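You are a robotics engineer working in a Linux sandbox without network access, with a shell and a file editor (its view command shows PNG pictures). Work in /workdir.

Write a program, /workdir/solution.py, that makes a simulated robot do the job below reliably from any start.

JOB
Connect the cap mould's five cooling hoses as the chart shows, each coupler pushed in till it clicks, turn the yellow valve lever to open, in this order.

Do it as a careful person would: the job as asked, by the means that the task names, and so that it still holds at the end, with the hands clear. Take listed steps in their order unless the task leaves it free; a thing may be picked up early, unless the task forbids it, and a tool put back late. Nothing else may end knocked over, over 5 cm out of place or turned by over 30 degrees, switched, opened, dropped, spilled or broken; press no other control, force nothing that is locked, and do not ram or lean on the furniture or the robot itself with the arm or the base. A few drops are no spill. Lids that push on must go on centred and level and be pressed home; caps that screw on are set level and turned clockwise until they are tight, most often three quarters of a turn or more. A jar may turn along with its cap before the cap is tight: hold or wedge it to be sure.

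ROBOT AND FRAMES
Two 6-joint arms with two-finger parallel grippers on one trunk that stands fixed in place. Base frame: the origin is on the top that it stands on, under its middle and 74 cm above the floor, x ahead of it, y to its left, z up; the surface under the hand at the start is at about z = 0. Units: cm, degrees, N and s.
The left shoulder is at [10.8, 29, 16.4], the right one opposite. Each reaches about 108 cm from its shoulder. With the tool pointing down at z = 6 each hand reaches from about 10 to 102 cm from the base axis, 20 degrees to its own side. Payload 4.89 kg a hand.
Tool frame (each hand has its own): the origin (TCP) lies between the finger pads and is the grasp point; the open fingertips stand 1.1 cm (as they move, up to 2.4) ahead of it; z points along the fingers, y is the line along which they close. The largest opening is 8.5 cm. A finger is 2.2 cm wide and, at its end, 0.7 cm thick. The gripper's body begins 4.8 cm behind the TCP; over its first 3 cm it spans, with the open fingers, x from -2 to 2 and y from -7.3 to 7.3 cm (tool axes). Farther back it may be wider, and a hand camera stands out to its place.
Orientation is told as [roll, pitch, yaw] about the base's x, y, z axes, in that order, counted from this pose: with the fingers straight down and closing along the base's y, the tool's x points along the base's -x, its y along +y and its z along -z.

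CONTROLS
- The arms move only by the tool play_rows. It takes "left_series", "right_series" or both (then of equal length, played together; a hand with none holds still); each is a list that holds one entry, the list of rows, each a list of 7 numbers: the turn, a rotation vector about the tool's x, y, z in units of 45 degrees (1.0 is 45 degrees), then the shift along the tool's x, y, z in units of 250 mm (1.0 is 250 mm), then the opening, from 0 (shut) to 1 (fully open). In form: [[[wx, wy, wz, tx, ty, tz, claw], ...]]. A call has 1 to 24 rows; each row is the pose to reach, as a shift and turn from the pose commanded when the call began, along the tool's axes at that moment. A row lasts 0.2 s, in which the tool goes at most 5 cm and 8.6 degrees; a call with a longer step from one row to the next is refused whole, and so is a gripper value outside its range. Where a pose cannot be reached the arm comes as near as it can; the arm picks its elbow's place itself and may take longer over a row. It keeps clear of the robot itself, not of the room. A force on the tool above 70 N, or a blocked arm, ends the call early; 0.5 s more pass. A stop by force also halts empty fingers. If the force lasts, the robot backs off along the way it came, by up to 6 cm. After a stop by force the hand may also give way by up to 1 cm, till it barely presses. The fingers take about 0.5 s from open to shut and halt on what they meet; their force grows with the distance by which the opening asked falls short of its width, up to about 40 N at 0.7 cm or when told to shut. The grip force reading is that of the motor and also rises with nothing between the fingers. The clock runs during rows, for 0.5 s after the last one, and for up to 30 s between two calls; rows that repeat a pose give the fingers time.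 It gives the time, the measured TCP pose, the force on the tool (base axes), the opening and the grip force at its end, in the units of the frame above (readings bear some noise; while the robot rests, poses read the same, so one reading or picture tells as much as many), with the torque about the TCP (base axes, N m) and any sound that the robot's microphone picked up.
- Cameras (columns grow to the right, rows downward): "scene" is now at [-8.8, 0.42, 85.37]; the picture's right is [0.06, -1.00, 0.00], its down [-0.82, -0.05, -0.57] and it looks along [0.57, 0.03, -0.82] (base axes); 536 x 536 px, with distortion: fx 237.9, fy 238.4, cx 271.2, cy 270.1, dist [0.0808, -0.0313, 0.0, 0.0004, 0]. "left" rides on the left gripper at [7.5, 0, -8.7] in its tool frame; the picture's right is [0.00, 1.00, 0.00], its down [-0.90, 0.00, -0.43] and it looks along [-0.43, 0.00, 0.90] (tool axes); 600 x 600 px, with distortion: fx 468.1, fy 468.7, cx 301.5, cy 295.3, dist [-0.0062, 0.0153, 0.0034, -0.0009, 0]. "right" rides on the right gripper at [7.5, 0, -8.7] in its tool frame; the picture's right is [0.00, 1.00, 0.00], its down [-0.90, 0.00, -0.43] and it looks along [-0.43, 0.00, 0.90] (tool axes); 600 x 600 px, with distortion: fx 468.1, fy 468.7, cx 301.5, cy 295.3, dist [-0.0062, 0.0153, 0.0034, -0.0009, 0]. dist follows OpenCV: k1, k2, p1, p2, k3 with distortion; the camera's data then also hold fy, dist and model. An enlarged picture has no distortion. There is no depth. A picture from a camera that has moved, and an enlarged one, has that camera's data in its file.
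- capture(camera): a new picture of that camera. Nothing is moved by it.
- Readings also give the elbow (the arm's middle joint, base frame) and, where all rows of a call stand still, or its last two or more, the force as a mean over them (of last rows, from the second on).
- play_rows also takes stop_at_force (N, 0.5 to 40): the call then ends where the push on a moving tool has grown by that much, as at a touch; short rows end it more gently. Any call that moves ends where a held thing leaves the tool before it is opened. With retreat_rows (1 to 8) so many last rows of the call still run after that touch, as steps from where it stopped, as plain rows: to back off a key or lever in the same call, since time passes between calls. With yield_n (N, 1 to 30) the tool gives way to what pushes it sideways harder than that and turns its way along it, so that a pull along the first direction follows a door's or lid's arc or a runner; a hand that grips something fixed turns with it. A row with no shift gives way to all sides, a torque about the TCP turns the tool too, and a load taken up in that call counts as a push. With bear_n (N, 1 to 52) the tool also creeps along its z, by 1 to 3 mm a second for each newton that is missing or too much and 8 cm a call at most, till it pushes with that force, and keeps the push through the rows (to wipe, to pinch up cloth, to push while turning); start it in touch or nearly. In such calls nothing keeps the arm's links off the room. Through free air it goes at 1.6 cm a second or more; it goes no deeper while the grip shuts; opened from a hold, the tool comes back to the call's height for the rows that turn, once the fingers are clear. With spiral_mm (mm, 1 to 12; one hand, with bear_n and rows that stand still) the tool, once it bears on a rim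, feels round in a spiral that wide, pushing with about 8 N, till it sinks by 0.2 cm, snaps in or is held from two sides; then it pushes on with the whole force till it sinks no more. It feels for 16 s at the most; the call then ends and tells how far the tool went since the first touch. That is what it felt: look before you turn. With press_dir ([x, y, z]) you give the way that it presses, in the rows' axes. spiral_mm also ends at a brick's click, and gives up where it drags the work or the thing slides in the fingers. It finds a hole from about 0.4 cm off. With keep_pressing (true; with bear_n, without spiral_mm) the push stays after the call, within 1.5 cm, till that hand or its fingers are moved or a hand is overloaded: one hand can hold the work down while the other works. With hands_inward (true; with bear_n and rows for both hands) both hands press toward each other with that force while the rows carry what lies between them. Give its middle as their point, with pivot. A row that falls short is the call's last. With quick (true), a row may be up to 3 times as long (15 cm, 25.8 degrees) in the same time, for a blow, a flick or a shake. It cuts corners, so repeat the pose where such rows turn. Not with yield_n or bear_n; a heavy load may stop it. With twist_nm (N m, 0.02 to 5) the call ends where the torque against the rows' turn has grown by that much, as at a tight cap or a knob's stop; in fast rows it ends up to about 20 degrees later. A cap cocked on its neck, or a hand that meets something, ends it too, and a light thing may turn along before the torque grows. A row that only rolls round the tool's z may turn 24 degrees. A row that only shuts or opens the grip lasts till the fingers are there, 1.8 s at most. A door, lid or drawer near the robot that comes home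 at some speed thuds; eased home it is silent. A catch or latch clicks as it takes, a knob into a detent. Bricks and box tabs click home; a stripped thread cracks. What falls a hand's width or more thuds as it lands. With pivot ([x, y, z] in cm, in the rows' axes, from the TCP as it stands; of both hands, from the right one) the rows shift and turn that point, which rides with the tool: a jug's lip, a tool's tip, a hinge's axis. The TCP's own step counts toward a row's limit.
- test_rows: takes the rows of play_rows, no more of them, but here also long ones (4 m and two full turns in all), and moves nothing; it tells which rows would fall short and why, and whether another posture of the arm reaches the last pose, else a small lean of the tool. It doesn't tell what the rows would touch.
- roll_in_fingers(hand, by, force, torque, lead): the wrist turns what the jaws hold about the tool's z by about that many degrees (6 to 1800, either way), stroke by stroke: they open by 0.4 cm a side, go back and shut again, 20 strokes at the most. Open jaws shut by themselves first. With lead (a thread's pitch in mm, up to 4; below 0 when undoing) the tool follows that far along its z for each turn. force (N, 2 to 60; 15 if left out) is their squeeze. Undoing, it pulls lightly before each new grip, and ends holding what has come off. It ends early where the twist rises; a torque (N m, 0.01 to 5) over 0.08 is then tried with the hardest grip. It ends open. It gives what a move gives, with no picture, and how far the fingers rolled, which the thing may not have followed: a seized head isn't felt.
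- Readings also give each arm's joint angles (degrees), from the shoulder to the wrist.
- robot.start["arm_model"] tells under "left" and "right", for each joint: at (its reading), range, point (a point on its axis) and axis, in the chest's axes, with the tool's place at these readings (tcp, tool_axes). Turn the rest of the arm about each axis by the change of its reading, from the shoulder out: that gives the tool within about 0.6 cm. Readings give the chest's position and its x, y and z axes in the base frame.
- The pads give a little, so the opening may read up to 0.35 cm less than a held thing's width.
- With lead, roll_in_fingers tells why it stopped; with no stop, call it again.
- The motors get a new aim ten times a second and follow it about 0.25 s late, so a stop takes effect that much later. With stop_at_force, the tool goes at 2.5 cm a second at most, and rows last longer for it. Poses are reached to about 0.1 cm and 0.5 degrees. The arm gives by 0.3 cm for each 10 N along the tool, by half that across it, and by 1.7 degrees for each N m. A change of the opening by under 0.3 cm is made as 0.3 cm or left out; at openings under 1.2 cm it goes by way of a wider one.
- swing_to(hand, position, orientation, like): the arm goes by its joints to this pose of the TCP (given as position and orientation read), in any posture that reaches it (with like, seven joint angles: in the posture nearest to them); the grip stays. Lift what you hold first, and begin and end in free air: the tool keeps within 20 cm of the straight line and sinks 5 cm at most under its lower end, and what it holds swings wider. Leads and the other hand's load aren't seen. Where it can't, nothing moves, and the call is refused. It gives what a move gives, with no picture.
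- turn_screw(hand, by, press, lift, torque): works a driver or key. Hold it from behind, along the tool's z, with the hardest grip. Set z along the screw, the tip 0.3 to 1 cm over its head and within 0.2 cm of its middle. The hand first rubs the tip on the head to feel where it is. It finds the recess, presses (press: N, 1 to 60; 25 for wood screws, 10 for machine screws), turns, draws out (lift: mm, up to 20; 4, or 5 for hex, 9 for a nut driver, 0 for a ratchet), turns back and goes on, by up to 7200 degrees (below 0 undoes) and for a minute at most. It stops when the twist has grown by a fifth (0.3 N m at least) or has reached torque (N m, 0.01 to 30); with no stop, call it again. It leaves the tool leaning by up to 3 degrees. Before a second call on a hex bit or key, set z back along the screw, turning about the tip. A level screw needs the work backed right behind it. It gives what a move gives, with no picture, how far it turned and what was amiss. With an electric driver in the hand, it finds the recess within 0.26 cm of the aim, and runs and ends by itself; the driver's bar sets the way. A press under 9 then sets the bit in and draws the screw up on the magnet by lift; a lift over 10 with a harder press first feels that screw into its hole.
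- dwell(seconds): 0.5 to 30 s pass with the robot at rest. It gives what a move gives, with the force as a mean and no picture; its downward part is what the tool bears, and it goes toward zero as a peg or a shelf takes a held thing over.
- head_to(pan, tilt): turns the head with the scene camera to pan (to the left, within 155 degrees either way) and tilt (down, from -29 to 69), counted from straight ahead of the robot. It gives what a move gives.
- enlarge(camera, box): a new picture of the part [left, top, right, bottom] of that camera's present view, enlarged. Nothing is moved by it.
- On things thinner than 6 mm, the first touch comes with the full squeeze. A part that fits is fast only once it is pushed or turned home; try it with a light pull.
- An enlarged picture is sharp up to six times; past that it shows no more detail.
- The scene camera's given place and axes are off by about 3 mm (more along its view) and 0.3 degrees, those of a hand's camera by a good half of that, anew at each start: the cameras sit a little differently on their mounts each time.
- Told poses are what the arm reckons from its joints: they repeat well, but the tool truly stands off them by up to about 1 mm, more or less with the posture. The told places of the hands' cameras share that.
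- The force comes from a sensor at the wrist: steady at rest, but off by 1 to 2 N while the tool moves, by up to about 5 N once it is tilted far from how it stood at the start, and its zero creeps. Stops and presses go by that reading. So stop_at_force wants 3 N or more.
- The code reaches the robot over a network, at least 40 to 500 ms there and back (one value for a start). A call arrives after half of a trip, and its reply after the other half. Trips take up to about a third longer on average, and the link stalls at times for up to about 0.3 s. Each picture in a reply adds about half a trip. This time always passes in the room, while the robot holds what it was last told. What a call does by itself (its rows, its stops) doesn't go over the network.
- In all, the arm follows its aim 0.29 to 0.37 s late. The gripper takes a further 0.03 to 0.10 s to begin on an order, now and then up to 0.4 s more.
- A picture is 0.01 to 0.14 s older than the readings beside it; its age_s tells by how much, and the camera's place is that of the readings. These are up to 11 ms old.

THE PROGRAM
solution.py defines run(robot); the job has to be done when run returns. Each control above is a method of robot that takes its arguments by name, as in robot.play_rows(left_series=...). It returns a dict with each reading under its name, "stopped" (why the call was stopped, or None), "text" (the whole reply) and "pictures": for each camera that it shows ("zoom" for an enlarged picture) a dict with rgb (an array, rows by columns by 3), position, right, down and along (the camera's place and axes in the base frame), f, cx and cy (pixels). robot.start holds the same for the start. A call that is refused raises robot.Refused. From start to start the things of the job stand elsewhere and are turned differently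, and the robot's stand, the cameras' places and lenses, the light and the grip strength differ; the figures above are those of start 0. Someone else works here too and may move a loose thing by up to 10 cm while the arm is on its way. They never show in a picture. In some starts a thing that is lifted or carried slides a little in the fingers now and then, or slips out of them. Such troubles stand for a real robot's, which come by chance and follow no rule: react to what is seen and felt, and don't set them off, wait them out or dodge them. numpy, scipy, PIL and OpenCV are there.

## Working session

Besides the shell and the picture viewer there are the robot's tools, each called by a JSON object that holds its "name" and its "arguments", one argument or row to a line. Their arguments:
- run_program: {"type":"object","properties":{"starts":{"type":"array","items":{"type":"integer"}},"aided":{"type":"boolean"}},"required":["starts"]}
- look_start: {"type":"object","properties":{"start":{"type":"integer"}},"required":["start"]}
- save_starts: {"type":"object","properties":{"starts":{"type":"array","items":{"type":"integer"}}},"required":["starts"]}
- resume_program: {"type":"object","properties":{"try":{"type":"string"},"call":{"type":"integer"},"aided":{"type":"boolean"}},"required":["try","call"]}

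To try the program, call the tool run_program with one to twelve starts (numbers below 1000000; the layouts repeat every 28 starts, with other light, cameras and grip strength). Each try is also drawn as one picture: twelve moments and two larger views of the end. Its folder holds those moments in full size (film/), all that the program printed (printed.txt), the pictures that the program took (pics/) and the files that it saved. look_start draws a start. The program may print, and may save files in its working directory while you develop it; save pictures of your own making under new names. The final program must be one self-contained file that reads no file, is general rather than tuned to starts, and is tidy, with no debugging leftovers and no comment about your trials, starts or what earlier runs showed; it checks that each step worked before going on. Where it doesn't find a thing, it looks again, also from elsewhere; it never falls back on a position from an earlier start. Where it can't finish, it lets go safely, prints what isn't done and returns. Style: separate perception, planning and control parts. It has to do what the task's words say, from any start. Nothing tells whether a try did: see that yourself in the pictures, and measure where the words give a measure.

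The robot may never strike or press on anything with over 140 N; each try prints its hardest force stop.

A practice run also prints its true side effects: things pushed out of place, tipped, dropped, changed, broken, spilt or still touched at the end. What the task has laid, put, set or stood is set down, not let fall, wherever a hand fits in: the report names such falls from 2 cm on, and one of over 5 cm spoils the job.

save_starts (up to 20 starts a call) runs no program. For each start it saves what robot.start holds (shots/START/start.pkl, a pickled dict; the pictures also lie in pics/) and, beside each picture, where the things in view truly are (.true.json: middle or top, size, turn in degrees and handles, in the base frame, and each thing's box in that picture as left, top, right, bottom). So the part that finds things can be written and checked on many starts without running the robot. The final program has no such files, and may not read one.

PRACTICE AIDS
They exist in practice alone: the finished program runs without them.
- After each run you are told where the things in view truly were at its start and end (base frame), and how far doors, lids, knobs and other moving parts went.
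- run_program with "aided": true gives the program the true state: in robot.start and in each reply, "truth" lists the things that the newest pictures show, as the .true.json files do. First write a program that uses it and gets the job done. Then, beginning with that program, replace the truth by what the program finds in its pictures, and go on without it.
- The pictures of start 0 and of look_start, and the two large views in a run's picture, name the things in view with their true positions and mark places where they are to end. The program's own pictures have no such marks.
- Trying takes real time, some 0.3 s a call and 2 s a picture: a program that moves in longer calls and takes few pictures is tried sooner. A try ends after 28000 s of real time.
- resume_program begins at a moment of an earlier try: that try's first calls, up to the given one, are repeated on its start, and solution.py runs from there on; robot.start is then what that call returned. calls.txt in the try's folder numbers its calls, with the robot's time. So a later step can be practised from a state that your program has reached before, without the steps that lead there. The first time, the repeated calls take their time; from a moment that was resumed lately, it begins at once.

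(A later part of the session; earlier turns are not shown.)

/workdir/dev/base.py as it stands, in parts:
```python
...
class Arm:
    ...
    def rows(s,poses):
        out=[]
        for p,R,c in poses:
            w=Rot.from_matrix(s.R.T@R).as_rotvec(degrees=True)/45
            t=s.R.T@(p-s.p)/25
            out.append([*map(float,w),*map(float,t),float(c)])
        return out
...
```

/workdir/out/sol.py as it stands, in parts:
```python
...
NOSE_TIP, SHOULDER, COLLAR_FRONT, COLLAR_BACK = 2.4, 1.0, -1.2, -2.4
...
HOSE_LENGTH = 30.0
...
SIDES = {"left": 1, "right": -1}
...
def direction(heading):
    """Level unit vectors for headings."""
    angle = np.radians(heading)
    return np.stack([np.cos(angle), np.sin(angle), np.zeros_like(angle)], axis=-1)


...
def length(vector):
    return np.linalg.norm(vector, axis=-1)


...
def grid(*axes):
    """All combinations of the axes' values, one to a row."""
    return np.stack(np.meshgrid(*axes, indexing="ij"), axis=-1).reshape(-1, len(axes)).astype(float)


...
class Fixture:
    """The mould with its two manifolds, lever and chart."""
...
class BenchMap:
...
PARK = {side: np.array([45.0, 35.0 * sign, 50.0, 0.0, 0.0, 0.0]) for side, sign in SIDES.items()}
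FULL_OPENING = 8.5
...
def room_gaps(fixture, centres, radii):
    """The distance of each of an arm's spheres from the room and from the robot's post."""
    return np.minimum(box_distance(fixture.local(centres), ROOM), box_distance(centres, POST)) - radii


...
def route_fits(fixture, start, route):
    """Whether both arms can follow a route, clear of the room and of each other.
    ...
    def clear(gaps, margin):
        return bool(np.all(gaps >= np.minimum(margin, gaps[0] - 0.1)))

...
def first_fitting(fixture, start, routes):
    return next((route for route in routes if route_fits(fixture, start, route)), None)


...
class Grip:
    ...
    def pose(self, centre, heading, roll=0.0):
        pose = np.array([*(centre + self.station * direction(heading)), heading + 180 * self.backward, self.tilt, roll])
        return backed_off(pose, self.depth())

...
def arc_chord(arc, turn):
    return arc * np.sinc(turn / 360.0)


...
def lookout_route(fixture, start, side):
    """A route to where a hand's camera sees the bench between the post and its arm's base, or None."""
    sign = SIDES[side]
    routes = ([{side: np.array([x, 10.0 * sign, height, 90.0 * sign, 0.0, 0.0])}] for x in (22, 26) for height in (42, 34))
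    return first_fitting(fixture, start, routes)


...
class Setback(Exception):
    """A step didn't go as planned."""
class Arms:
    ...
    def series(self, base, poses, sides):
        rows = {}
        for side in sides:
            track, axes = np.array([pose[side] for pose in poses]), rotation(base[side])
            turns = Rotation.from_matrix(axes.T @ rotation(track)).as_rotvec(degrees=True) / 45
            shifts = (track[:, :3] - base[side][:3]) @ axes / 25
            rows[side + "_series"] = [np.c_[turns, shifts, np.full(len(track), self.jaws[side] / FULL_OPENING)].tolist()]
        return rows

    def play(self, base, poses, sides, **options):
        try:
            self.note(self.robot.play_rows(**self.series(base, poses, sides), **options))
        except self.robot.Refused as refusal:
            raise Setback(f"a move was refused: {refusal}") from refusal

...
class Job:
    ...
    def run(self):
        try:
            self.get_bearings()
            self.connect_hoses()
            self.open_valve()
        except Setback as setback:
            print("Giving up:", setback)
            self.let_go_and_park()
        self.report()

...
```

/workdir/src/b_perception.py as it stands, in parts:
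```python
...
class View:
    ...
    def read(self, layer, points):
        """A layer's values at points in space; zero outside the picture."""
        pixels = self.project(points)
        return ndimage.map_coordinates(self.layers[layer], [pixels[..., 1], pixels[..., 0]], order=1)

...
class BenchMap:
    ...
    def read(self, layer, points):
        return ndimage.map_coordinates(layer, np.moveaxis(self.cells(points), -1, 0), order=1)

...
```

```bash
cd /workdir && sed -n 236,278p runs/016_start0/log.txt | cut -c1-330; echo ....; sed -n 339,362p runs/016_start0/log.txt | cut -c1-250
```

```text
PLAN connect red [(Grip(side='right', tilt=10.0, backward=False, station=-0.95), 'C', -0.0), (Grip(side='left', tilt=10.0, backward=False, station=-0.95), '6', 0.0)] {'left': array([40.27, -3.93, 10.23, -0.27, 10.  ,  0.  ]), 'right': array([ 40.18, -23.18,  10.23,  -0.27,  10.  ,   0.  ])}
t429.3 n24  l [37.45 17.43 35.88 48.53  5.6   0.3 ] F[ 0.8 -0.7 -0.4] T[0.1 0.1 0. ] op3.00 r [ 31.47 -27.22   9.59 -89.42  10.3   -0.1 ] F[-0.2  0.1  0.2] T[ 0.02 -0.07  0.02] op2.97 ["left joints allow a turn about the tool's z of: [240.0, -100.0]", "right joints allow a turn about the tool's z of: [70.0, -270.0]"]
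t432.4 n11  l [31.35  2.55  9.43 89.8  10.2   0.  ] F[ 0.5 -0.5 -0.6] T[0.08 0.05 0.  ] op3.00 r [ 31.48 -27.23   9.59 -89.42  10.3   -0.1 ] F[-0.4  0.6  0.2] T[-0.06 -0.11  0.02] op2.97 ["left joints allow a turn about the tool's z of: [310.0, -40.0]", "right joints allow a turn about the tool's z of: [70.0, -270.0]"]
hover [ 0.07 -0.37  0.  ] 0.9 red 0.86
hover [-0.08  0.13  0.  ] -0.3 red 0.91
t434.5 n2  l [31.09  3.05  7.06 89.82 10.2   0.1 ] F[ 0.3 -1.2  0.2] T[0.17 0.03 0.  ] op3.00 r [ 31.61 -28.01   7.06 -88.33   9.7   -0.2 ] F[0.  0.4 0. ] T[-0.03 -0.04  0.02] op2.97 ["left joints allow a turn about the tool's z of: [310.0, -40.0]", "right joints allow a turn about the tool's z of: [70.0, -270.0]"]
t437.4 n10 {'stop_at_force': 9.0} l [31.17  3.73  2.59 89.38  9.7  -0.1 ] F[ 0.2 -0.8 -0.1] T[0.12 0.01 0.01] op3.00 r [ 31.66 -28.79   2.6  -88.32  10.2   -0.1 ] F[-0.3  0.3 -0.1] T[-0.01 -0.1   0.03] op2.97 ["left joints allow a turn about the tool's z of: [300.0, -40.0]", "right joints allow a turn about the tool's z of: [70.
t438.7 n1  l [31.17  3.73  2.61 89.38  9.7  -0.1 ] F[ 0.4 -0.9  0.3] T[0.13 0.03 0.01] op1.76 r [ 31.66 -28.79   2.6  -88.32  10.1   -0.1 ] F[-0.4  0.1  0. ] T[ 0.   -0.08  0.03] op1.76 ["left joints allow a turn about the tool's z of: [300.0, -40.0]", "right joints allow a turn about the tool's z of: [70.0, -270.0]"]
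offset 0.02
offset 0.02
t444.8 n21  l [40.31 -3.93 10.22 -0.36 10.1   0.2 ] F[-0.8 -0.6  0.3] T[ 0.02 -0.09  0.05] op1.76 r [ 40.17 -23.23  10.26  -0.72  10.3   -0.1 ] F[-0.3 -0.3 -0.3] T[ 0.1  -0.08 -0.03] op1.76 ["left joints allow a turn about the tool's z of: [210.0, -130.0]", "right joints allow a turn about the tool's z of: [160.0, -180.0]"]
t446.5 n4  r [ 40.22 -23.19   5.75  -0.15   9.7    0.3 ] F[-0.4 -0.1  0.1] T[ 0.12 -0.04 -0.02] op1.76 ["right joints allow a turn about the tool's z of: [160.0, -180.0]"]
find_socket C [ 0.   -0.02  0.  ]
t448.4 n3  r [ 41.75 -23.17   5.77  -0.32  10.2   -0.1 ] F[-0.5  0.3 -0.1] T[ 0.05 -0.06 -0.05] op1.76 ["right joints allow a turn about the tool's z of: [160.0, -180.0]"]
t452.2 n24 {'stop_at_force': 14} r [ 43.3  -23.2    5.69  -0.32  10.2   -0.1 ] F[-0.8 -0.3 -0.6] T[ 0.08 -0.09 -0.08] op1.76 ["right joints allow a turn about the tool's z of: [160.0, -180.0]", "stopped in row 15 (right hand): the force on the tool changed by as much as was asked; the commanded pose now lies on the row's line, a
t455.3 n17 {'stop_at_force': 30} r [ 43.85 -23.25   5.67   0.1    9.     0.  ] F[-1.7 -0.2 -0.5] T[ 0.04  0.08 -0.04] op1.76 ["right joints allow a turn about the tool's z of: [160.0, -180.0]", 'heard: snap', "stopped in row 12 (right hand): the force on the tool changed by as much as was asked; the commanded pose now lies on th
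t456.6 n1  r [ 43.85 -23.25   5.68   0.03   9.9    0.2 ] F[-0.5 -0.2  0.2] T[ 0.02 -0.08  0.03] op2.97 ["right joints allow a turn about the tool's z of: [160.0, -180.0]"]
t460.1 n13  r [ 44.92 -34.76  50.06   0.    -0.    -0.4 ] F[-0.2  0.   0.1] T[ 0.03 -0.04 -0.02] op2.97 ["right joints allow a turn about the tool's z of: [180.0, -160.0]"]
t462.4 n7  l [ 40.2  -12.94   5.7   -0.52   9.8   -0.1 ] F[-0.7 -0.2  0.2] T[ 0.13 -0.09  0.01] op1.76 ["left joints allow a turn about the tool's z of: [220.0, -120.0]"]
find_socket 6 [0.   0.05 0.  ]
t464.3 n3  l [ 41.82 -12.87   5.78  -0.08  10.3    0.1 ] F[-0.8 -0.1 -0.7] T[ 0.09 -0.13 -0.01] op1.76 ["left joints allow a turn about the tool's z of: [220.0, -120.0]"]
t468.3 n24 {'stop_at_force': 14} l [ 43.46 -12.96   5.71  -0.73   9.4   -0.2 ] F[-0.5 -5.3 -2.7] T[ 0.05  0.04 -0.19] op1.76 ["left joints allow a turn about the tool's z of: [220.0, -130.0]", "stopped in row 16 (left hand): the force on the tool changed by as much as was asked; the commanded pose now lies on the row's line, as 
t471.5 n16 {'stop_at_force': 30} l [ 43.92 -12.99   5.69  -0.3    9.7    0.  ] F[-0.2 -5.3 -4.3] T[ 0.07  0.15 -0.09] op1.76 ["left joints allow a turn about the tool's z of: [220.0, -120.0]", 'heard: snap', "stopped in row 12 (left hand): the force on the tool changed by as much as was asked; the commanded pose now lies on the 
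t473.2 n1  l [ 43.93 -12.99   5.7   -0.3    9.6    0.  ] F[-0.1 -1.1 -0.1] T[0.13 0.   0.  ] op2.97 ["left joints allow a turn about the tool's z of: [220.0, -120.0]"]
t477.9 n19  l [43.9  34.97 50.3   0.3   0.9   0.2 ] F[ 0.1 -0.9 -0.2] T[ 0.13  0.   -0.03] op2.97 ["left joints allow a turn about the tool's z of: [160.0, -180.0]"]
SURVEY Fixture(x=np.float64(46.14674982089693), y=np.float64(0.5406031721909926), yaw=np.float64(-0.2681024646375177)) 
   blue ['2', 'A'] below ['blue'] 
   blue ['1', 'B'] below ['blue'] 
   red ['6', 'C'] below [] 
   red ['(15.8,-25.6,-106)', '(23.7,8.0,80)'] below [] 
   black ['(23.8,25.8,72)', '(11.6,-6.6,-114)'] below []
can_follow True
PLAN lay red [(Grip(side='left', tilt=10.0, backward=False, station=-0.95), None, 0.0)] {'left': array([28.5 ,  3.64,  2.63, 90.  , 10.  ,  0.  ])}
t485.0 n17  l [23.34  5.52  9.53 80.02 10.    0.1 ] F[ 0.2 -0.2 -0.4] T[0.03 0.02 0.  ] op2.97 ["left joints allow a turn about the tool's z of: [300.0, -40.0]"]
hover [-0.14  0.09  0.  ] 0.6 red 0.92
t486.7 n2  l [23.23  6.02  7.1  80.52 10.    0.1 ] F[ 0.2 -0.6  0.5] T[0.06 0.02 0.  ] op2.97 ["left joints allow a turn about the tool's z of: [300.0, -40.0]"]
t489.8 n11 {'stop_at_force': 9.0} l [23.39  6.79  2.64 80.52 10.    0.1 ] F[ 0.2 -0.9  0.2] T[0.13 0.03 0.  ] op2.97 ["left joints allow a turn about the tool's z of: [300.0, -40.0]"]
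t491.1 n1  l [23.39  6.79  2.66 80.5  10.    0.  ] F[ 0.5 -0.9  0.8] T[ 0.11  0.05 -0.01] op1.76 ["left joints allow a turn about the tool's z of: [300.0, -40.0]"]
t496.7 n24  l [ 28.37 -14.3   27.47  89.87   9.8   -0.2 ] F[ 0.3 -0.6 -0.7] T[0.15 0.03 0.  ] op1.76 ["left joints allow a turn about the tool's z of: [320.0, -20.0]"]
t500.0 n12  l [28.51  2.34  5.54 89.78  9.8  -0.1 ] F[ 0.4 -0.9 -0.7] T[0.14 0.04 0.  ] op1.76 ["left joints allow a turn about the tool's z of: [310.0, -30.0]"]
t502.5 n8 {'stop_at_force': 9.0} l [28.43  3.69  2.67 90.3  10.2   0.  ] F[ 0.3 -0.9  0.3] T[0.06 0.02 0.  ] op1.76 ["left joints allow a turn about the tool's z of: [310.0, -30.0]"]
t503.8 n1  l [28.44  3.68  2.57 90.3  10.3   0.  ] F[ 0.2 -0.5  0. ] T[ 0.09  0.02 -0.01] op2.97 ["left joints allow a turn about the tool's z of: [310.0, -30.0]"]
t508.7 n20  l [45.09 35.03 49.96  0.   -0.   -0.2 ] F[ 0.  -1.  -0.1] T[ 0.14 -0.01 -0.02] op2.97 ["left joints allow a turn about the tool's z of: [160.0, -180.0]"]
....
SURVEY Fixture(x=np.float64(46.14674982089693), y=np.float64(0.5406031721909926), yaw=np.float64(-0.2681024646375177)) 
   blue ['2', 'A'] below ['blue'] 
   blue ['B', '1'] below ['blue'] 
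   red ['D', '5'] below ['red'] 
   red ['C', '6'] below ['red'] 
   black ['(24.3,25.7,71)', '(12.2,-6.8,-112)'] below []
SURVEY Fixture(x=np.float64(46.14674982089693), y=np.float64(0.5406031721909926), yaw=np.float64(-0.2681024646375177)) 
   blue ['2', 'A'] below ['blue'] 
   blue ['1', 'B'] below ['blue'] 
   red ['5', 'D'] below ['red'] 
   red ['C', '6'] below ['red'] 
   black ['(24.5,25.5,72)', '(12.4,-7.0,-112)'] below []
t625.5 n14  l [22.05  9.95 42.05 90.4  -0.    0.1 ] F[-0.5 -0.1 -0.8] T[ 0.03 -0.06 -0.03] op2.97 ["left joints allow a turn about the tool's z of: [300.0, -40.0]"]
t630.0 n15  l [45.11 34.89 49.92 -0.3  -0.   -0.1 ] F[-0.5 -1.3  0.2] T[ 0.17 -0.08 -0.04] op2.97 ["left joints allow a turn about the tool's z of: [160.0, -180.0]"]
SURVEY Fixture(x=np.float64(46.14674982089693), y=np.float64(0.5406031721909926), yaw=np.float64(-0.2681024646375177)) 
   blue ['A', '2'] below ['blue'] 
   blue ['1', 'B'] below ['blue'] 
   red ['D'] below [] 
   red ['5'] below ['black'] 
   red ['C'] below [] 
   red ['6'] below [] 
   black ['(24.0,25.7,73)'] below ['red']
can_follow True
PLAN lay black [(Grip(side='left', tilt=10.0, backward=False, station=-0.95), None, 0.0)] {'left': array([17.25, 16.14,  2.63, 90.  , 10.  ,  0.  ])}
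```

```bash
cd /workdir && cat dev/ed.py dev/build.sh && cat > dev/t_look.py <<'EOF'
import sys; sys.path.insert(0,'..')
src=''.join(open('../src/%s.py'%n).read() for n in ('a_head','b_perception','c_planning','d_control'))
exec(src)
for face in (36,41,46):
  for c in (-9.5,-4.5,0.5,5.5):
    f=Fixture(face,c,0.0)
    for side,sign in SIDES.items():
        ok=[]
        for x,y,yaw,h in itertools.product((22,26,30,34),(10,0,-8),(90,),(42,34)):
            if route_fits(f,PARK,[{side:np.array([x,y*sign,h,yaw*sign,0.,0.])}]): ok.append((x,y,h))
        print(face,c,side,ok[:6])
EOF
cd dev && OMP_NUM_THREADS=1 python3 t_look.py
```

```text
def sub(path, old, new):
    s=open(path).read(); assert s.count(old)==1, (path, s.count(old), old[:70]); open(path,'w').write(s.replace(old,new))
def cut(path, first, last, new=''):
    """replace from the start of `first` up to (not including) `last`"""
    s=open(path).read(); a=s.index(first); b=s.index(last,a) if last else len(s); open(path,'w').write(s[:a]+new+s[b:])
A,P,C,D,Z=['/workdir/src/'+n for n in ('a_head.py','b_perception.py','c_planning.py','d_control.py','z_debug.py')]
#!/bin/bash
cd /workdir; cat src/[a-d]_*.py > solution.py; for f in "$@"; do cat src/$f.py >> solution.py; done; python3 -m py_compile solution.py && wc -l solution.py
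36 -9.5 left [(22, 10, 42), (22, 10, 34), (22, 0, 42), (22, 0, 34), (22, -8, 42), (22, -8, 34)]
36 -9.5 right [(22, 10, 42), (22, 10, 34), (22, 0, 42), (22, 0, 34), (22, -8, 42), (22, -8, 34)]
36 -4.5 left [(22, 10, 42), (22, 10, 34), (22, 0, 42), (22, 0, 34), (22, -8, 42), (22, -8, 34)]
36 -4.5 right [(22, 10, 42), (22, 10, 34), (22, 0, 42), (22, 0, 34), (22, -8, 42), (22, -8, 34)]
36 0.5 left [(22, 10, 42), (22, 10, 34), (22, 0, 42), (22, 0, 34), (22, -8, 42), (22, -8, 34)]
36 0.5 right [(22, 10, 42), (22, 10, 34), (22, 0, 42), (22, 0, 34), (22, -8, 42), (22, -8, 34)]
36 5.5 left [(22, 10, 42), (22, 10, 34), (22, 0, 42), (22, 0, 34), (22, -8, 42), (22, -8, 34)]
36 5.5 right [(22, 0, 42), (22, -8, 42), (22, -8, 34), (26, 0, 42), (26, 0, 34), (26, -8, 42)]
41 -9.5 left [(22, 10, 42), (22, 10, 34), (22, 0, 42), (22, 0, 34), (22, -8, 42), (22, -8, 34)]
41 -9.5 right [(22, 10, 42), (22, 10, 34), (22, 0, 42), (22, 0, 34), (22, -8, 42), (22, -8, 34)]
41 -4.5 left [(22, 10, 42), (22, 10, 34), (22, 0, 42), (22, 0, 34), (22, -8, 42), (22, -8, 34)]
41 -4.5 right [(22, 10, 42), (22, 10, 34), (22, 0, 42), (22, 0, 34), (22, -8, 42), (22, -8, 34)]
41 0.5 left [(22, 10, 42), (22, 10, 34), (22, 0, 42), (22, 0, 34), (22, -8, 42), (22, -8, 34)]
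41 0.5 right [(22, 10, 42), (22, 10, 34), (22, 0, 42), (22, 0, 34), (22, -8, 42), (22, -8, 34)]
41 5.5 left [(22, 10, 42), (22, 10, 34), (22, 0, 42), (22, 0, 34), (22, -8, 42), (22, -8, 34)]
41 5.5 right [(22, 0, 42), (22, -8, 42), (22, -8, 34), (26, 0, 42), (26, 0, 34), (26, -8, 42)]
46 -9.5 left [(22, 10, 42), (22, 10, 34), (22, 0, 42), (22, 0, 34), (22, -8, 42), (22, -8, 34)]
46 -9.5 right [(22, 10, 42), (22, 10, 34), (22, 0, 42), (22, 0, 34), (22, -8, 42), (22, -8, 34)]
46 -4.5 left [(22, 10, 42), (22, 10, 34), (22, 0, 42), (22, 0, 34), (22, -8, 42), (22, -8, 34)]
46 -4.5 right [(22, 10, 42), (22, 10, 34), (22, 0, 42), (22, 0, 34), (22, -8, 42), (22, -8, 34)]
46 0.5 left [(22, 10, 42), (22, 10, 34), (22, 0, 42), (22, 0, 34), (22, -8, 42), (22, -8, 34)]
46 0.5 right [(22, 10, 42), (22, 10, 34), (22, 0, 42), (22, 0, 34), (22, -8, 42), (22, -8, 34)]
46 5.5 left [(22, 10, 42), (22, 10, 34), (22, 0, 42), (22, 0, 34), (22, -8, 42), (22, -8, 34)]
46 5.5 right [(22, 0, 42), (22, -8, 42), (22, -8, 34), (26, 0, 42), (26, 0, 34), (26, -8, 42)]
```

```bash
cd /workdir && cp -r src bak/src_016 && python3 - <<'EOF'
import sys; sys.path.insert(0,'dev'); from ed import *
sub(C,'''    sign = SIDES[side]
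    routes = ([{side: np.array([x, 10.0 * sign, height, 90.0 * sign, 0.0, 0.0])}] for x in (22, 26) for height in (42, 34))
    return first_fitting(fixture, start, routes)
''','''    poses = grid([22, 26], [10, 0], [42, 34], [90], [0], [0]) * [1, SIDES[side], 1, SIDES[side], 1, 1]
    return first_fitting(fixture, start, ([{side: pose}] for pose in poses))
''')
sub(D,'''            for side in sides:
                error = self.pose[side] - base[side]
                if not touch and (length(error[:3]) > 1.0 or length(error[3:]) > 5):
                    raise Setback(f"the {side} hand fell short")
        return False
''','''            if not touch and self.short_of(base, sides):
                self.play(base, [base] * 3, sides)
                if self.short_of(base, sides):
                    raise Setback("a hand fell short of its route")
        return False

    def short_of(self, poses, sides):
        errors = np.array([self.pose[side] - poses[side] for side in sides])
        return length(errors[:, :3]).max() > 1.0 or length(errors[:, 3:]).max() > 5
''')
sub(D,'''        except Setback as setback:
            print("Giving up:", setback)
''','''        except (Setback, self.arms.robot.Refused) as setback:
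            print("Giving up:", setback)
''')
EOF
cat src/[a-d]_*.py | awk 'length>120 {print FILENAME": "NR": "length": "$0}'; python3 -m pyflakes --version 2>/dev/null; python3 -m pylint --version 2>/dev/null; python3 -m flake8 --version 2>/dev/null
```

```text
-: 687: 138:              (forearm_end, knuckle, 4.6, 3), (knuckle, wrist, 4.6, 3), (wrist, tcp - 12 * axes[..., 2], 4.0, 4), (camera, camera, 3.0, 1))
-: 724: 121:             if np.any(able[:-1] & ~able[1:]) or not (able[-1] and clear(room_gaps(fixture, centres[side], radii), 0.25)):
-: 728: 122:     return clear(length(centres["left"][:, bulky, None] - centres["right"][:, None, bulky]) - radii[:, None] - radii, 1.0)
-: 930: 122:     return collar + arc_chord(HOSE_LENGTH - 0.8, turn) * direction(back + turn / 2) - COLLAR_BACK * direction(back + turn)
-: 1307: 121:             rows[side + "_series"] = [np.c_[turns, shifts, np.full(len(track), self.jaws[side] / FULL_OPENING)].tolist()]
```

```bash
cd /workdir && python3 - <<'EOF'
import sys; sys.path.insert(0,'dev'); from ed import *
sub(C,'''             (forearm_end, knuckle, 4.6, 3), (knuckle, wrist, 4.6, 3), (wrist, tcp - 12 * axes[..., 2], 4.0, 4), (camera, camera, 3.0, 1))
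''','''             (forearm_end, knuckle, 4.6, 3), (knuckle, wrist, 4.6, 3), (wrist, tcp - 12 * axes[..., 2], 4.0, 4),
             (camera, camera, 3.0, 1))
''')
sub(C,'''            if np.any(able[:-1] & ~able[1:]) or not (able[-1] and clear(room_gaps(fixture, centres[side], radii), 0.25)):
                return False
''','''            in_reach = able[-1] and not np.any(able[:-1] & ~able[1:])
            if not (in_reach and clear(room_gaps(fixture, centres[side], radii), 0.25)):
                return False
''')
sub(C,'''    return clear(length(centres["left"][:, bulky, None] - centres["right"][:, None, bulky]) - radii[:, None] - radii, 1.0)
''','''    distances = length(centres["left"][:, bulky, None] - centres["right"][:, None, bulky])
    return clear(distances - radii[:, None] - radii, 1.0)
''')
sub(C,'''    return collar + arc_chord(HOSE_LENGTH - 0.8, turn) * direction(back + turn / 2) - COLLAR_BACK * direction(back + turn)
''','''    chord = arc_chord(HOSE_LENGTH - 0.8, turn) * direction(back + turn / 2)
    return collar + chord - COLLAR_BACK * direction(back + turn)
''')
sub(D,'''            rows[side + "_series"] = [np.c_[turns, shifts, np.full(len(track), self.jaws[side] / FULL_OPENING)].tolist()]
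''','''            claw = np.full(len(track), self.jaws[side] / FULL_OPENING)
            rows[side + "_series"] = [np.c_[turns, shifts, claw].tolist()]
''')
EOF
dev/build.sh z_debug && python3 - <<'EOF'
import ast,re,collections
src=''.join(open('/workdir/src/%s.py'%n).read() for n in ('a_head','b_perception','c_planning','d_control'))
t=ast.parse(src)
names=collections.Counter(re.findall(r'[A-Za-z_][A-Za-z_0-9]*',src))
print('once only:',[n.name for n in ast.walk(t) if isinstance(n,(ast.FunctionDef,ast.ClassDef)) and names[n.name]<2])
print('consts:',[n.id for n in ast.walk(t) if isinstance(n,ast.Name) and isinstance(n.ctx,ast.Store) and n.id.isupper() and names[n.id]<2])
for f in ast.walk(t):
    if isinstance(f,ast.FunctionDef):
        st={n.id for n in ast.walk(f) if isinstance(n,ast.Name) and isinstance(n.ctx,ast.Store)}|{a.arg for a in f.args.args}
        ld={n.id for n in ast.walk(f) if isinstance(n,ast.Name) and isinstance(n.ctx,ast.Load)}
        u=st-ld-{'_','self'}
        if u: print(f.name,u)
attrs=collections.Counter(n.attr for n in ast.walk(t) if isinstance(n,ast.Attribute) and isinstance(n.ctx,ast.Load))
print('attrs never read',{n.attr for n in ast.walk(t) if isinstance(n,ast.Attribute) and isinstance(n.ctx,ast.Store) and not attrs[n.attr]})
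EOF
grep -n '"yellow"' src/*.py
```

```text
1752 solution.py
once only: []
consts: []
attrs never read set()
src/b_perception.py:31:                "yellow": (np.minimum(r, g) - b) / (g + b + 0.06),
```

```bash
cd /workdir && python3 - <<'EOF'
import sys; sys.path.insert(0,'dev'); from ed import *
sub(P,'''                "yellow": (np.minimum(r, g) - b) / (g + b + 0.06),
''','')
EOF
dev/build.sh z_debug
```

```text
1751 solution.py
```

{"name": "run_program", "arguments": {
  "starts": [5,7,10,12,15,16,19,23,27]
}}

```text
start 5: the program ran to its end; ended at 543 s after 261 calls; force stops 0; side effects: none; picture: runs/017_start5/film.png
truly, at the start (base frame, cm): blue hose middle [37.7, 19.3, 0.5]; blue hose coupler middle [40.1, 36.6, 0.9], turned 172.0 degrees; blue hose coupler middle [35.5, 2.1, 0.9], turned -8.0 degrees; blue hose middle [28.9, 26.2, 0.5]; blue hose coupler middle [30.6, 43.5, 0.9], turned 175.0 degrees; blue hose coupler middle [27.3, 8.8, 0.9], turned -5.0 degrees; red hose middle [33.6, -26.2, 0.5]; red hose coupler middle [35.3, -8.8, 0.9], turned -6.0 degrees; red hose coupler middle [31.8, -43.5, 0.9], turned 174.0 degrees; red hose middle [22.7, -23.3, 0.5]; red hose coupler middle [28.4, -6.9, 0.9], turned -20.0 degrees; red hose coupler middle [16.7, -39.6, 0.9], turned 160.0 degrees; black hose middle [16.2, 4.9, 0.5]; black hose coupler middle [17.7, 22.2, 0.9], turned -5.0 degrees; black hose coupler middle [14.6, -12.4, 0.9], turned 175.0 degrees; yellow valve lever middle [44.0, 24.6, 12.6], turned to 0.0 degrees (shut 0.0, open 90.0)
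truly, at the end (base frame, cm): blue hose middle [30.9, 14.1, 3.0]; blue hose coupler middle [40.0, 19.3, 4.0], turned 87.0 degrees; blue hose coupler middle [40.0, 9.0, 4.0], turned 92.0 degrees; blue hose middle [31.8, 14.1, 3.7]; blue hose coupler middle [40.0, 4.5, 4.0], turned 86.0 degrees; blue hose coupler middle [40.0, 23.7, 4.0], turned 93.0 degrees; red hose middle [31.8, -23.1, 3.6]; red hose coupler middle [40.0, -13.5, 4.0], turned -89.0 degrees; red hose coupler middle [40.0, -32.7, 4.0], turned -98.0 degrees; red hose middle [30.8, -23.2, 2.9]; red hose coupler middle [40.0, -18.0, 4.0], turned -88.0 degrees; red hose coupler middle [40.0, -28.3, 4.0], turned -91.0 degrees; black hose middle [30.7, -4.5, 3.3]; black hose coupler middle [40.0, 0.0, 4.0], turned -87.0 degrees; black hose coupler middle [40.0, -9.0, 4.0], turned -91.0 degrees; yellow valve lever middle [40.9, 21.5, 12.6], turned to 89.3 degrees (shut 0.0, open 90.0)
truly, parts that move: yellow valve lever turns from 0 (shut) to 90 (open) degrees: 0 at the start, 0 to 89.3 on the way, 89.3 at the end
Chart: blue A-2, blue B-1, black 3-4, red 5-D, red 6-C
lay red
connect red C 6
lay blue
connect blue B 1
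  setback: no click at socket 1
lay blue
connect blue B 1
lay red
connect red D 5
lay blue
connect blue A 2
connect black 3 4
The valve is open.

start 7: the program ran to its end; ended at 485 s after 223 calls; force stops 0; side effects: none; picture: runs/017_start7/film.png
truly, at the start (base frame, cm): blue hose middle [39.0, 19.8, 0.5]; blue hose coupler middle [41.4, 37.0, 0.9], turned 172.0 degrees; blue hose coupler middle [36.8, 2.5, 0.9], turned -8.0 degrees; blue hose middle [28.8, 26.6, 0.5]; blue hose coupler middle [30.9, 43.9, 0.9], turned 173.0 degrees; blue hose coupler middle [26.8, 9.4, 0.9], turned -7.0 degrees; red hose middle [39.8, -26.3, 0.5]; red hose coupler middle [37.1, -9.2, 0.9], turned 9.0 degrees; red hose coupler middle [42.4, -43.6, 0.9], turned -171.0 degrees; red hose middle [16.3, -12.7, 0.5]; red hose coupler middle [16.9, 4.7, 0.9], turned -2.0 degrees; red hose coupler middle [15.6, -30.1, 0.9], turned 178.0 degrees; black hose middle [27.8, -4.6, 0.5]; black hose coupler middle [31.1, 12.5, 0.9], turned -11.0 degrees; black hose coupler middle [24.3, -21.6, 0.9], turned 169.0 degrees; yellow valve lever middle [44.0, 29.6, 12.6], turned to 0.0 degrees (shut 0.0, open 90.0)
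truly, at the end (base frame, cm): blue hose middle [30.8, 19.0, 3.0]; blue hose coupler middle [39.9, 13.9, 4.0], turned -12.0 degrees; blue hose coupler middle [40.0, 24.3, 4.0], turned 101.0 degrees; blue hose middle [31.8, 19.1, 3.7]; blue hose coupler middle [40.0, 28.7, 4.0], turned -80.0 degrees; blue hose coupler middle [40.0, 9.5, 4.0], turned -137.0 degrees; red hose middle [30.8, -18.1, 3.0]; red hose coupler middle [40.0, -13.0, 4.0], turned -89.0 degrees; red hose coupler middle [40.0, -23.3, 4.0], turned -92.0 degrees; red hose middle [31.8, -18.1, 3.7]; red hose coupler middle [40.0, -8.5, 4.0], turned -90.0 degrees; red hose coupler middle [40.0, -27.7, 4.0], turned -94.0 degrees; black hose middle [30.8, 0.5, 3.3]; black hose coupler middle [40.0, 5.0, 4.0], turned -87.0 degrees; black hose coupler middle [40.0, -4.0, 4.0], turned -94.0 degrees; yellow valve lever middle [40.9, 26.5, 12.6], turned to 90.0 degrees (shut 0.0, open 90.0)
truly, parts that move: yellow valve lever turns from 0 (shut) to 90 (open) degrees: 0 at the start, 0 to 90 on the way, 90 at the end
Chart: blue A-2, blue B-1, black 3-4, red 5-D, red 6-C
lay red
connect red C 6
lay blue
connect blue B 1
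lay black
connect black 3 4
lay blue
connect blue A 2
lay red
connect red D 5
The valve is open.

start 10: the program ran to its end; ended at 487 s after 225 calls; force stops 0; side effects: none; picture: runs/017_start10/film.png
truly, at the start (base frame, cm): blue hose middle [34.3, 26.0, 0.5]; blue hose coupler middle [33.6, 43.4, 0.9], turned -177.0 degrees; blue hose coupler middle [35.3, 8.6, 0.9], turned 3.0 degrees; blue hose middle [26.0, 27.8, 0.5]; blue hose coupler middle [28.4, 45.0, 0.9], turned 172.0 degrees; blue hose coupler middle [23.8, 10.5, 0.9], turned -8.0 degrees; red hose middle [22.0, -13.5, 0.5]; red hose coupler middle [26.3, 3.4, 0.9], turned -15.0 degrees; red hose coupler middle [17.5, -30.3, 0.9], turned 165.0 degrees; red hose middle [30.2, -27.1, 0.5]; red hose coupler middle [30.6, -9.7, 0.9], turned -2.0 degrees; red hose coupler middle [29.6, -44.5, 0.9], turned 178.0 degrees; black hose middle [14.6, 8.2, 0.5]; black hose coupler middle [19.2, 25.0, 0.9], turned -16.0 degrees; black hose coupler middle [9.7, -8.5, 0.9], turned 164.0 degrees; yellow valve lever middle [44.0, 29.6, 12.6], turned to 0.0 degrees (shut 0.0, open 90.0)
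truly, at the end (base frame, cm): blue hose middle [30.9, 19.2, 2.9]; blue hose coupler middle [40.0, 24.3, 4.0], turned 68.0 degrees; blue hose coupler middle [40.0, 14.0, 4.0], turned 107.0 degrees; blue hose middle [31.8, 19.1, 3.6]; blue hose coupler middle [40.0, 28.7, 4.0], turned 90.0 degrees; blue hose coupler middle [40.0, 9.5, 4.0], turned 96.0 degrees; red hose middle [30.8, -18.1, 3.0]; red hose coupler middle [40.0, -12.9, 4.0], turned -85.0 degrees; red hose coupler middle [40.0, -23.3, 4.0], turned -94.0 degrees; red hose middle [31.8, -18.0, 3.6]; red hose coupler middle [40.0, -27.7, 4.0], turned -89.0 degrees; red hose coupler middle [40.0, -8.5, 4.0], turned -90.0 degrees; black hose middle [30.8, 0.4, 3.2]; black hose coupler middle [40.0, 5.0, 4.0], turned -86.0 degrees; black hose coupler middle [40.0, -4.0, 4.0], turned 113.0 degrees; yellow valve lever middle [40.9, 26.5, 12.6], turned to 89.4 degrees (shut 0.0, open 90.0)
truly, parts that move: yellow valve lever turns from 0 (shut) to 90 (open) degrees: 0 at the start, 0 to 89.4 on the way, 89.4 at the end
Chart: blue A-2, blue B-1, black 3-4, red 5-D, red 6-C
lay red
connect red C 6
lay blue
connect blue B 1
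lay red
connect red D 5
lay blue
connect blue A 2
lay black
connect black 3 4
The valve is open.

start 12: the program ran to its end; ended at 398 s after 199 calls; force stops 0; side effects: none; picture: runs/017_start12/film.png
truly, at the start (base frame, cm): blue hose middle [34.3, 23.2, 0.5]; blue hose coupler middle [35.6, 40.5, 0.9], turned 176.0 degrees; blue hose coupler middle [33.2, 5.8, 0.9], turned -4.0 degrees; blue hose middle [27.4, 30.1, 0.5]; blue hose coupler middle [28.3, 47.5, 0.9], turned 177.0 degrees; blue hose coupler middle [26.7, 12.7, 0.9], turned -3.0 degrees; red hose middle [24.5, -15.2, 0.5]; red hose coupler middle [24.0, 2.2, 0.9], turned 2.0 degrees; red hose coupler middle [24.9, -32.6, 0.9], turned -178.0 degrees; red hose middle [17.6, -20.7, 0.5]; red hose coupler middle [18.2, -3.3, 0.9], turned -2.0 degrees; red hose coupler middle [16.9, -38.1, 0.9], turned 178.0 degrees; black hose middle [21.1, -1.8, 0.5]; black hose coupler middle [20.6, 15.6, 0.9], turned 1.0 degrees; black hose coupler middle [21.3, -19.2, 0.9], turned -179.0 degrees; yellow valve lever middle [44.0, 29.6, 12.6], turned to 0.0 degrees (shut 0.0, open 90.0)
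truly, at the end (base frame, cm): blue hose middle [30.9, 19.2, 3.0]; blue hose coupler middle [40.0, 24.3, 4.0], turned 84.0 degrees; blue hose coupler middle [40.0, 14.0, 4.0], turned 95.0 degrees; blue hose middle [31.8, 19.1, 3.6]; blue hose coupler middle [40.0, 28.7, 4.0], turned 89.0 degrees; blue hose coupler middle [40.0, 9.5, 4.0], turned 91.0 degrees; red hose middle [30.8, -18.2, 3.0]; red hose coupler middle [40.0, -13.0, 4.0], turned -89.0 degrees; red hose coupler middle [40.0, -23.3, 4.0], turned -93.0 degrees; red hose middle [31.8, -18.1, 3.6]; red hose coupler middle [40.0, -27.7, 4.0], turned -90.0 degrees; red hose coupler middle [40.0, -8.5, 4.0], turned -93.0 degrees; black hose middle [30.8, 0.5, 3.3]; black hose coupler middle [40.0, 5.0, 4.0], turned -57.0 degrees; black hose coupler middle [40.0, -4.0, 4.0], turned -94.0 degrees; yellow valve lever middle [40.9, 26.5, 12.6], turned to 90.0 degrees (shut 0.0, open 90.0)
truly, parts that move: yellow valve lever turns from 0 (shut) to 90 (open) degrees: 0 at the start, 0 to 90 on the way, 90 at the end
Chart: blue A-2, blue B-1, black 3-4, red 5-D, red 6-C
connect blue B 1
lay blue
connect blue A 2
lay red
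connect red C 6
lay red
connect red D 5
connect black 3 4
The valve is open.

start 15: the program ran to its end; ended at 435 s after 208 calls; force stops 0; side effects: none; picture: runs/017_start15/film.png
truly, at the start (base frame, cm): blue hose middle [32.2, 16.7, 0.5]; blue hose coupler middle [31.3, 34.1, 0.9], turned -177.0 degrees; blue hose coupler middle [33.2, -0.7, 0.9], turned 3.0 degrees; blue hose middle [38.6, 16.5, 0.5]; blue hose coupler middle [39.5, 33.9, 0.9], turned 177.0 degrees; blue hose coupler middle [37.8, -0.9, 0.9], turned -3.0 degrees; red hose middle [24.1, -15.4, 0.5]; red hose coupler middle [24.0, 2.0, 0.9], turned 0.0 degrees; red hose coupler middle [23.9, -32.8, 0.9], turned 180.0 degrees; red hose middle [18.1, -20.1, 0.5]; red hose coupler middle [17.1, -2.7, 0.9], turned 3.0 degrees; red hose coupler middle [19.0, -37.5, 0.9], turned -177.0 degrees; black hose middle [19.0, 7.6, 0.5]; black hose coupler middle [15.7, 24.7, 0.9], turned 11.0 degrees; black hose coupler middle [22.1, -9.5, 0.9], turned -169.0 degrees; yellow valve lever middle [44.0, 24.6, 12.6], turned to 0.0 degrees (shut 0.0, open 90.0)
truly, at the end (base frame, cm): blue hose middle [30.8, 14.1, 3.2]; blue hose coupler middle [39.9, 19.3, 4.0], turned 85.0 degrees; blue hose coupler middle [40.0, 8.9, 4.0], turned 95.0 degrees; blue hose middle [31.8, 14.2, 3.9]; blue hose coupler middle [40.0, 23.7, 4.0], turned 91.0 degrees; blue hose coupler middle [40.0, 4.5, 4.0], turned 88.0 degrees; red hose middle [30.8, -23.1, 3.0]; red hose coupler middle [40.0, -18.0, 4.0], turned -88.0 degrees; red hose coupler middle [40.0, -28.3, 4.0], turned -93.0 degrees; red hose middle [31.8, -23.1, 3.6]; red hose coupler middle [40.0, -13.5, 4.0], turned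 -86.0 degrees; red hose coupler middle [40.0, -32.7, 4.0], turned -93.0 degrees; black hose middle [30.8, -4.6, 3.3]; black hose coupler middle [40.0, 0.0, 4.0], turned -88.0 degrees; black hose coupler middle [40.0, -9.0, 4.0], turned -92.0 degrees; yellow valve lever middle [40.9, 21.5, 12.6], turned to 90.0 degrees (shut 0.0, open 90.0)
truly, parts that move: yellow valve lever turns from 0 (shut) to 90 (open) degrees: 0 at the start, 0 to 90 on the way, 90 at the end
Chart: blue A-2, blue B-1, black 3-4, red 5-D, red 6-C
connect blue B 1
lay blue
lay blue
connect blue A 2
lay red
connect red C 6
lay red
connect red D 5
connect black 3 4
The valve is open.

start 16: the program ran to its end; ended at 510 s after 210 calls; force stops 0; side effects: none; picture: runs/017_start16/film.png
truly, at the start (base frame, cm): blue hose middle [37.6, 15.4, 0.5]; blue hose coupler middle [39.9, 32.7, 0.9], turned 173.0 degrees; blue hose coupler middle [35.5, -1.9, 0.9], turned -7.0 degrees; blue hose middle [30.0, 19.4, 0.5]; blue hose coupler middle [32.7, 36.6, 0.9], turned 171.0 degrees; blue hose coupler middle [27.5, 2.2, 0.9], turned -9.0 degrees; red hose middle [32.6, -29.3, 0.5]; red hose coupler middle [33.5, -12.0, 0.9], turned -3.0 degrees; red hose coupler middle [31.6, -46.7, 0.9], turned 177.0 degrees; red hose middle [22.4, -28.3, 0.5]; red hose coupler middle [26.7, -11.4, 0.9], turned -15.0 degrees; red hose coupler middle [17.8, -45.1, 0.9], turned 165.0 degrees; black hose middle [12.1, 5.6, 0.5]; black hose coupler middle [16.1, 22.6, 0.9], turned -14.0 degrees; black hose coupler middle [7.9, -11.2, 0.9], turned 166.0 degrees; yellow valve lever middle [44.0, 24.6, 12.6], turned to 0.0 degrees (shut 0.0, open 90.0)
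truly, at the end (base frame, cm): blue hose middle [31.8, 14.2, 3.6]; blue hose coupler middle [40.0, 4.5, 4.0], turned 85.0 degrees; blue hose coupler middle [40.0, 23.7, 4.0], turned 92.0 degrees; blue hose middle [30.9, 14.2, 2.9]; blue hose coupler middle [39.9, 19.3, 4.0], turned 83.0 degrees; blue hose coupler middle [40.0, 9.0, 4.0], turned 102.0 degrees; red hose middle [30.8, -23.1, 2.9]; red hose coupler middle [40.0, -18.0, 4.0], turned -84.0 degrees; red hose coupler middle [40.0, -28.3, 4.0], turned -95.0 degrees; red hose middle [31.8, -23.1, 3.6]; red hose coupler middle [40.0, -13.5, 4.0], turned -87.0 degrees; red hose coupler middle [40.0, -32.7, 4.0], turned -94.0 degrees; black hose middle [30.7, -4.5, 3.2]; black hose coupler middle [40.0, 0.0, 4.0], turned -87.0 degrees; black hose coupler middle [40.0, -9.0, 4.0], turned -94.0 degrees; yellow valve lever middle [40.9, 21.5, 12.6], turned to 90.0 degrees (shut 0.0, open 90.0)
truly, parts that move: yellow valve lever turns from 0 (shut) to 90 (open) degrees: 0 at the start, 0 to 90 on the way, 90 at the end
Chart: blue A-2, blue B-1, black 3-4, red 5-D, red 6-C
connect blue B 1
lay blue
connect blue A 2
lay red
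connect red C 6
lay red
connect red D 5
lay black
connect black 3 4
The valve is open.

start 19: the program ran to its end; ended at 423 s after 208 calls; force stops 0; side effects: none; picture: runs/017_start19/film.png
truly, at the start (base frame, cm): blue hose middle [33.7, 17.5, 0.5]; blue hose coupler middle [34.6, 34.9, 0.9], turned 177.0 degrees; blue hose coupler middle [33.0, 0.1, 0.9], turned -3.0 degrees; blue hose middle [28.6, 25.0, 0.5]; blue hose coupler middle [26.5, 42.3, 0.9], turned -173.0 degrees; blue hose coupler middle [31.0, 7.8, 0.9], turned 7.0 degrees; red hose middle [25.7, -17.8, 0.6]; red hose coupler middle [28.0, -0.6, 0.9], turned 173.0 degrees; red hose coupler middle [23.8, -35.1, 0.9], turned -7.0 degrees; red hose middle [18.7, -28.1, 0.6]; red hose coupler middle [18.4, -10.7, 0.9], turned -177.0 degrees; red hose coupler middle [18.0, -45.5, 0.9], turned -5.0 degrees; black hose middle [14.9, -4.7, 0.5]; black hose coupler middle [25.6, 9.0, 0.9], turned -34.0 degrees; black hose coupler middle [2.9, -17.3, 0.9], turned 134.0 degrees; yellow valve lever middle [44.0, 24.6, 12.6], turned to 0.0 degrees (shut 0.0, open 90.0)
truly, at the end (base frame, cm): blue hose middle [30.8, 14.2, 3.3]; blue hose coupler middle [40.0, 19.3, 4.0], turned 86.0 degrees; blue hose coupler middle [40.0, 9.0, 4.0], turned 95.0 degrees; blue hose middle [31.8, 14.1, 3.9]; blue hose coupler middle [40.0, 23.7, 4.0], turned 91.0 degrees; blue hose coupler middle [40.0, 4.5, 4.0], turned 89.0 degrees; red hose middle [30.9, -23.1, 3.0]; red hose coupler middle [40.0, -18.0, 4.0], turned 89.0 degrees; red hose coupler middle [40.0, -28.3, 4.0], turned 91.0 degrees; red hose middle [31.8, -23.1, 3.7]; red hose coupler middle [40.0, -13.5, 4.0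], turned -88.0 degrees; red hose coupler middle [40.0, -32.7, 4.0], turned -90.0 degrees; black hose middle [30.8, -4.6, 3.3]; black hose coupler middle [40.0, 0.0, 4.0], turned -86.0 degrees; black hose coupler middle [40.0, -9.0, 4.0], turned -91.0 degrees; yellow valve lever middle [40.9, 21.5, 12.6], turned to 90.0 degrees (shut 0.0, open 90.0)
truly, parts that move: yellow valve lever turns from 0 (shut) to 90 (open) degrees: 0 at the start, 0 to 90 on the way, 90 at the end
Chart: blue A-2, blue B-1, black 3-4, red 5-D, red 6-C
lay blue
connect blue B 1
connect blue A 2
lay red
connect red C 6
lay red
connect red D 5
lay black
connect black 3 4
The valve is open.

start 23: the program ran to its end; ended at 485 s after 196 calls; force stops 0; side effects: none; picture: runs/017_start23/film.png
truly, at the start (base frame, cm): blue hose middle [40.8, 37.3, 0.6]; blue hose coupler middle [45.0, 54.2, 0.9], turned -14.0 degrees; blue hose coupler middle [36.7, 20.4, 0.9], turned 167.0 degrees; blue hose middle [34.1, 25.3, 0.6]; blue hose coupler middle [38.4, 42.2, 0.9], turned -16.0 degrees; blue hose coupler middle [30.4, 8.3, 0.9], turned 169.0 degrees; red hose middle [35.0, -18.0, 0.5]; red hose coupler middle [35.2, -0.6, 0.9], turned -1.0 degrees; red hose coupler middle [34.6, -35.4, 0.9], turned 179.0 degrees; red hose middle [24.2, -2.8, 0.5]; red hose coupler middle [23.3, 14.5, 0.9], turned 3.0 degrees; red hose coupler middle [24.9, -20.2, 0.9], turned -177.0 degrees; black hose middle [16.5, 4.1, 0.5]; black hose coupler middle [14.7, 21.4, 0.9], turned 6.0 degrees; black hose coupler middle [18.2, -13.3, 0.9], turned -174.0 degrees; yellow valve lever middle [44.0, 34.6, 12.6], turned to 0.0 degrees (shut 0.0, open 90.0)
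truly, at the end (base frame, cm): blue hose middle [30.9, 24.0, 3.0]; blue hose coupler middle [40.0, 29.3, 4.0], turned 86.0 degrees; blue hose coupler middle [40.0, 19.0, 4.0], turned 101.0 degrees; blue hose middle [31.8, 24.2, 3.7]; blue hose coupler middle [40.0, 33.8, 4.0], turned -89.0 degrees; blue hose coupler middle [40.0, 14.5, 4.0], turned -90.0 degrees; red hose middle [31.9, -13.1, 3.7]; red hose coupler middle [40.0, -3.5, 4.0], turned -90.0 degrees; red hose coupler middle [40.0, -22.7, 4.0], turned -91.0 degrees; red hose middle [30.8, -13.2, 3.0]; red hose coupler middle [40.0, -8.0, 4.0], turned -90.0 degrees; red hose coupler middle [40.0, -18.3, 4.0], turned -91.0 degrees; black hose middle [30.7, 5.4, 3.3]; black hose coupler middle [40.0, 10.0, 4.0], turned -90.0 degrees; black hose coupler middle [40.0, 1.0, 4.0], turned -90.0 degrees; yellow valve lever middle [40.9, 31.5, 12.6], turned to 90.0 degrees (shut 0.0, open 90.0)
truly, parts that move: yellow valve lever turns from 0 (shut) to 90 (open) degrees: 0 at the start, 0 to 90 on the way, 90 at the end
Chart: blue A-2, blue B-1, black 3-4, red 5-D, red 6-C
connect red C 6
lay blue
connect blue B 1
lay red
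connect red D 5
lay blue
connect blue A 2
connect black 3 4
The valve is open.

start 27: the program ran to its end; ended at 609 s after 292 calls; force stops 0; side effects: none; picture: runs/017_start27/film.png
truly, at the start (base frame, cm): blue hose middle [38.3, 34.3, 0.5]; blue hose coupler middle [39.8, 51.6, 0.9], turned 176.0 degrees; blue hose coupler middle [37.0, 16.9, 0.9], turned -4.0 degrees; blue hose middle [25.7, 31.6, 0.5]; blue hose coupler middle [24.9, 14.3, 0.9], turned -3.0 degrees; red hose middle [34.2, -13.9, 0.5]; red hose coupler middle [33.7, 3.5, 0.9], turned 1.0 degrees; red hose coupler middle [34.6, -31.3, 0.9], turned -179.0 degrees; red hose middle [23.3, -17.2, 0.5]; red hose coupler middle [25.1, 0.1, 0.9], turned -6.0 degrees; red hose coupler middle [21.4, -34.5, 0.9], turned 174.0 degrees; black hose middle [16.0, 4.9, 0.5]; black hose coupler middle [20.0, 21.9, 0.9], turned -13.0 degrees; black hose coupler middle [11.9, -12.0, 0.9], turned 167.0 degrees; yellow valve lever middle [44.0, 34.6, 12.6], turned to 0.0 degrees (shut 0.0, open 90.0)
truly, at the end (base frame, cm): blue hose middle [30.8, 24.2, 3.2]; blue hose coupler middle [39.8, 29.3, 4.0], turned 82.0 degrees; blue hose coupler middle [40.0, 19.0, 4.0], turned 91.0 degrees; blue hose middle [31.9, 24.1, 4.0]; blue hose coupler middle [40.0, 33.7, 4.0], turned 91.0 degrees; blue hose coupler middle [40.0, 14.5, 4.0], turned 90.0 degrees; red hose middle [30.8, -13.1, 3.0]; red hose coupler middle [40.0, -8.0, 4.0], turned -89.0 degrees; red hose coupler middle [40.0, -18.3, 4.0], turned -96.0 degrees; red hose middle [31.8, -13.1, 3.6]; red hose coupler middle [40.0, -3.5, 4.0], turned -90.0 degrees; red hose coupler middle [40.0, -22.7, 4.0], turned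 -91.0 degrees; black hose middle [30.7, 5.4, 3.3]; black hose coupler middle [40.0, 10.0, 4.0], turned -89.0 degrees; black hose coupler middle [40.0, 1.0, 4.0], turned -90.0 degrees; yellow valve lever middle [40.9, 31.5, 12.6], turned to 90.0 degrees (shut 0.0, open 90.0)
truly, parts that move: yellow valve lever turns from 0 (shut) to 90 (open) degrees: 0 at the start, 0 to 90 on the way, 90 at the end
Chart: blue A-2, blue B-1, black 3-4, red 5-D, red 6-C
lay blue
connect blue B 1
lay red
connect red C 6
lay blue
connect blue A 2
  setback: no click at socket A
connect blue A 2
  setback: no click at socket A
lay blue
connect blue A 2
lay red
connect red D 5
lay black
connect black 3 4
The valve is open.
```

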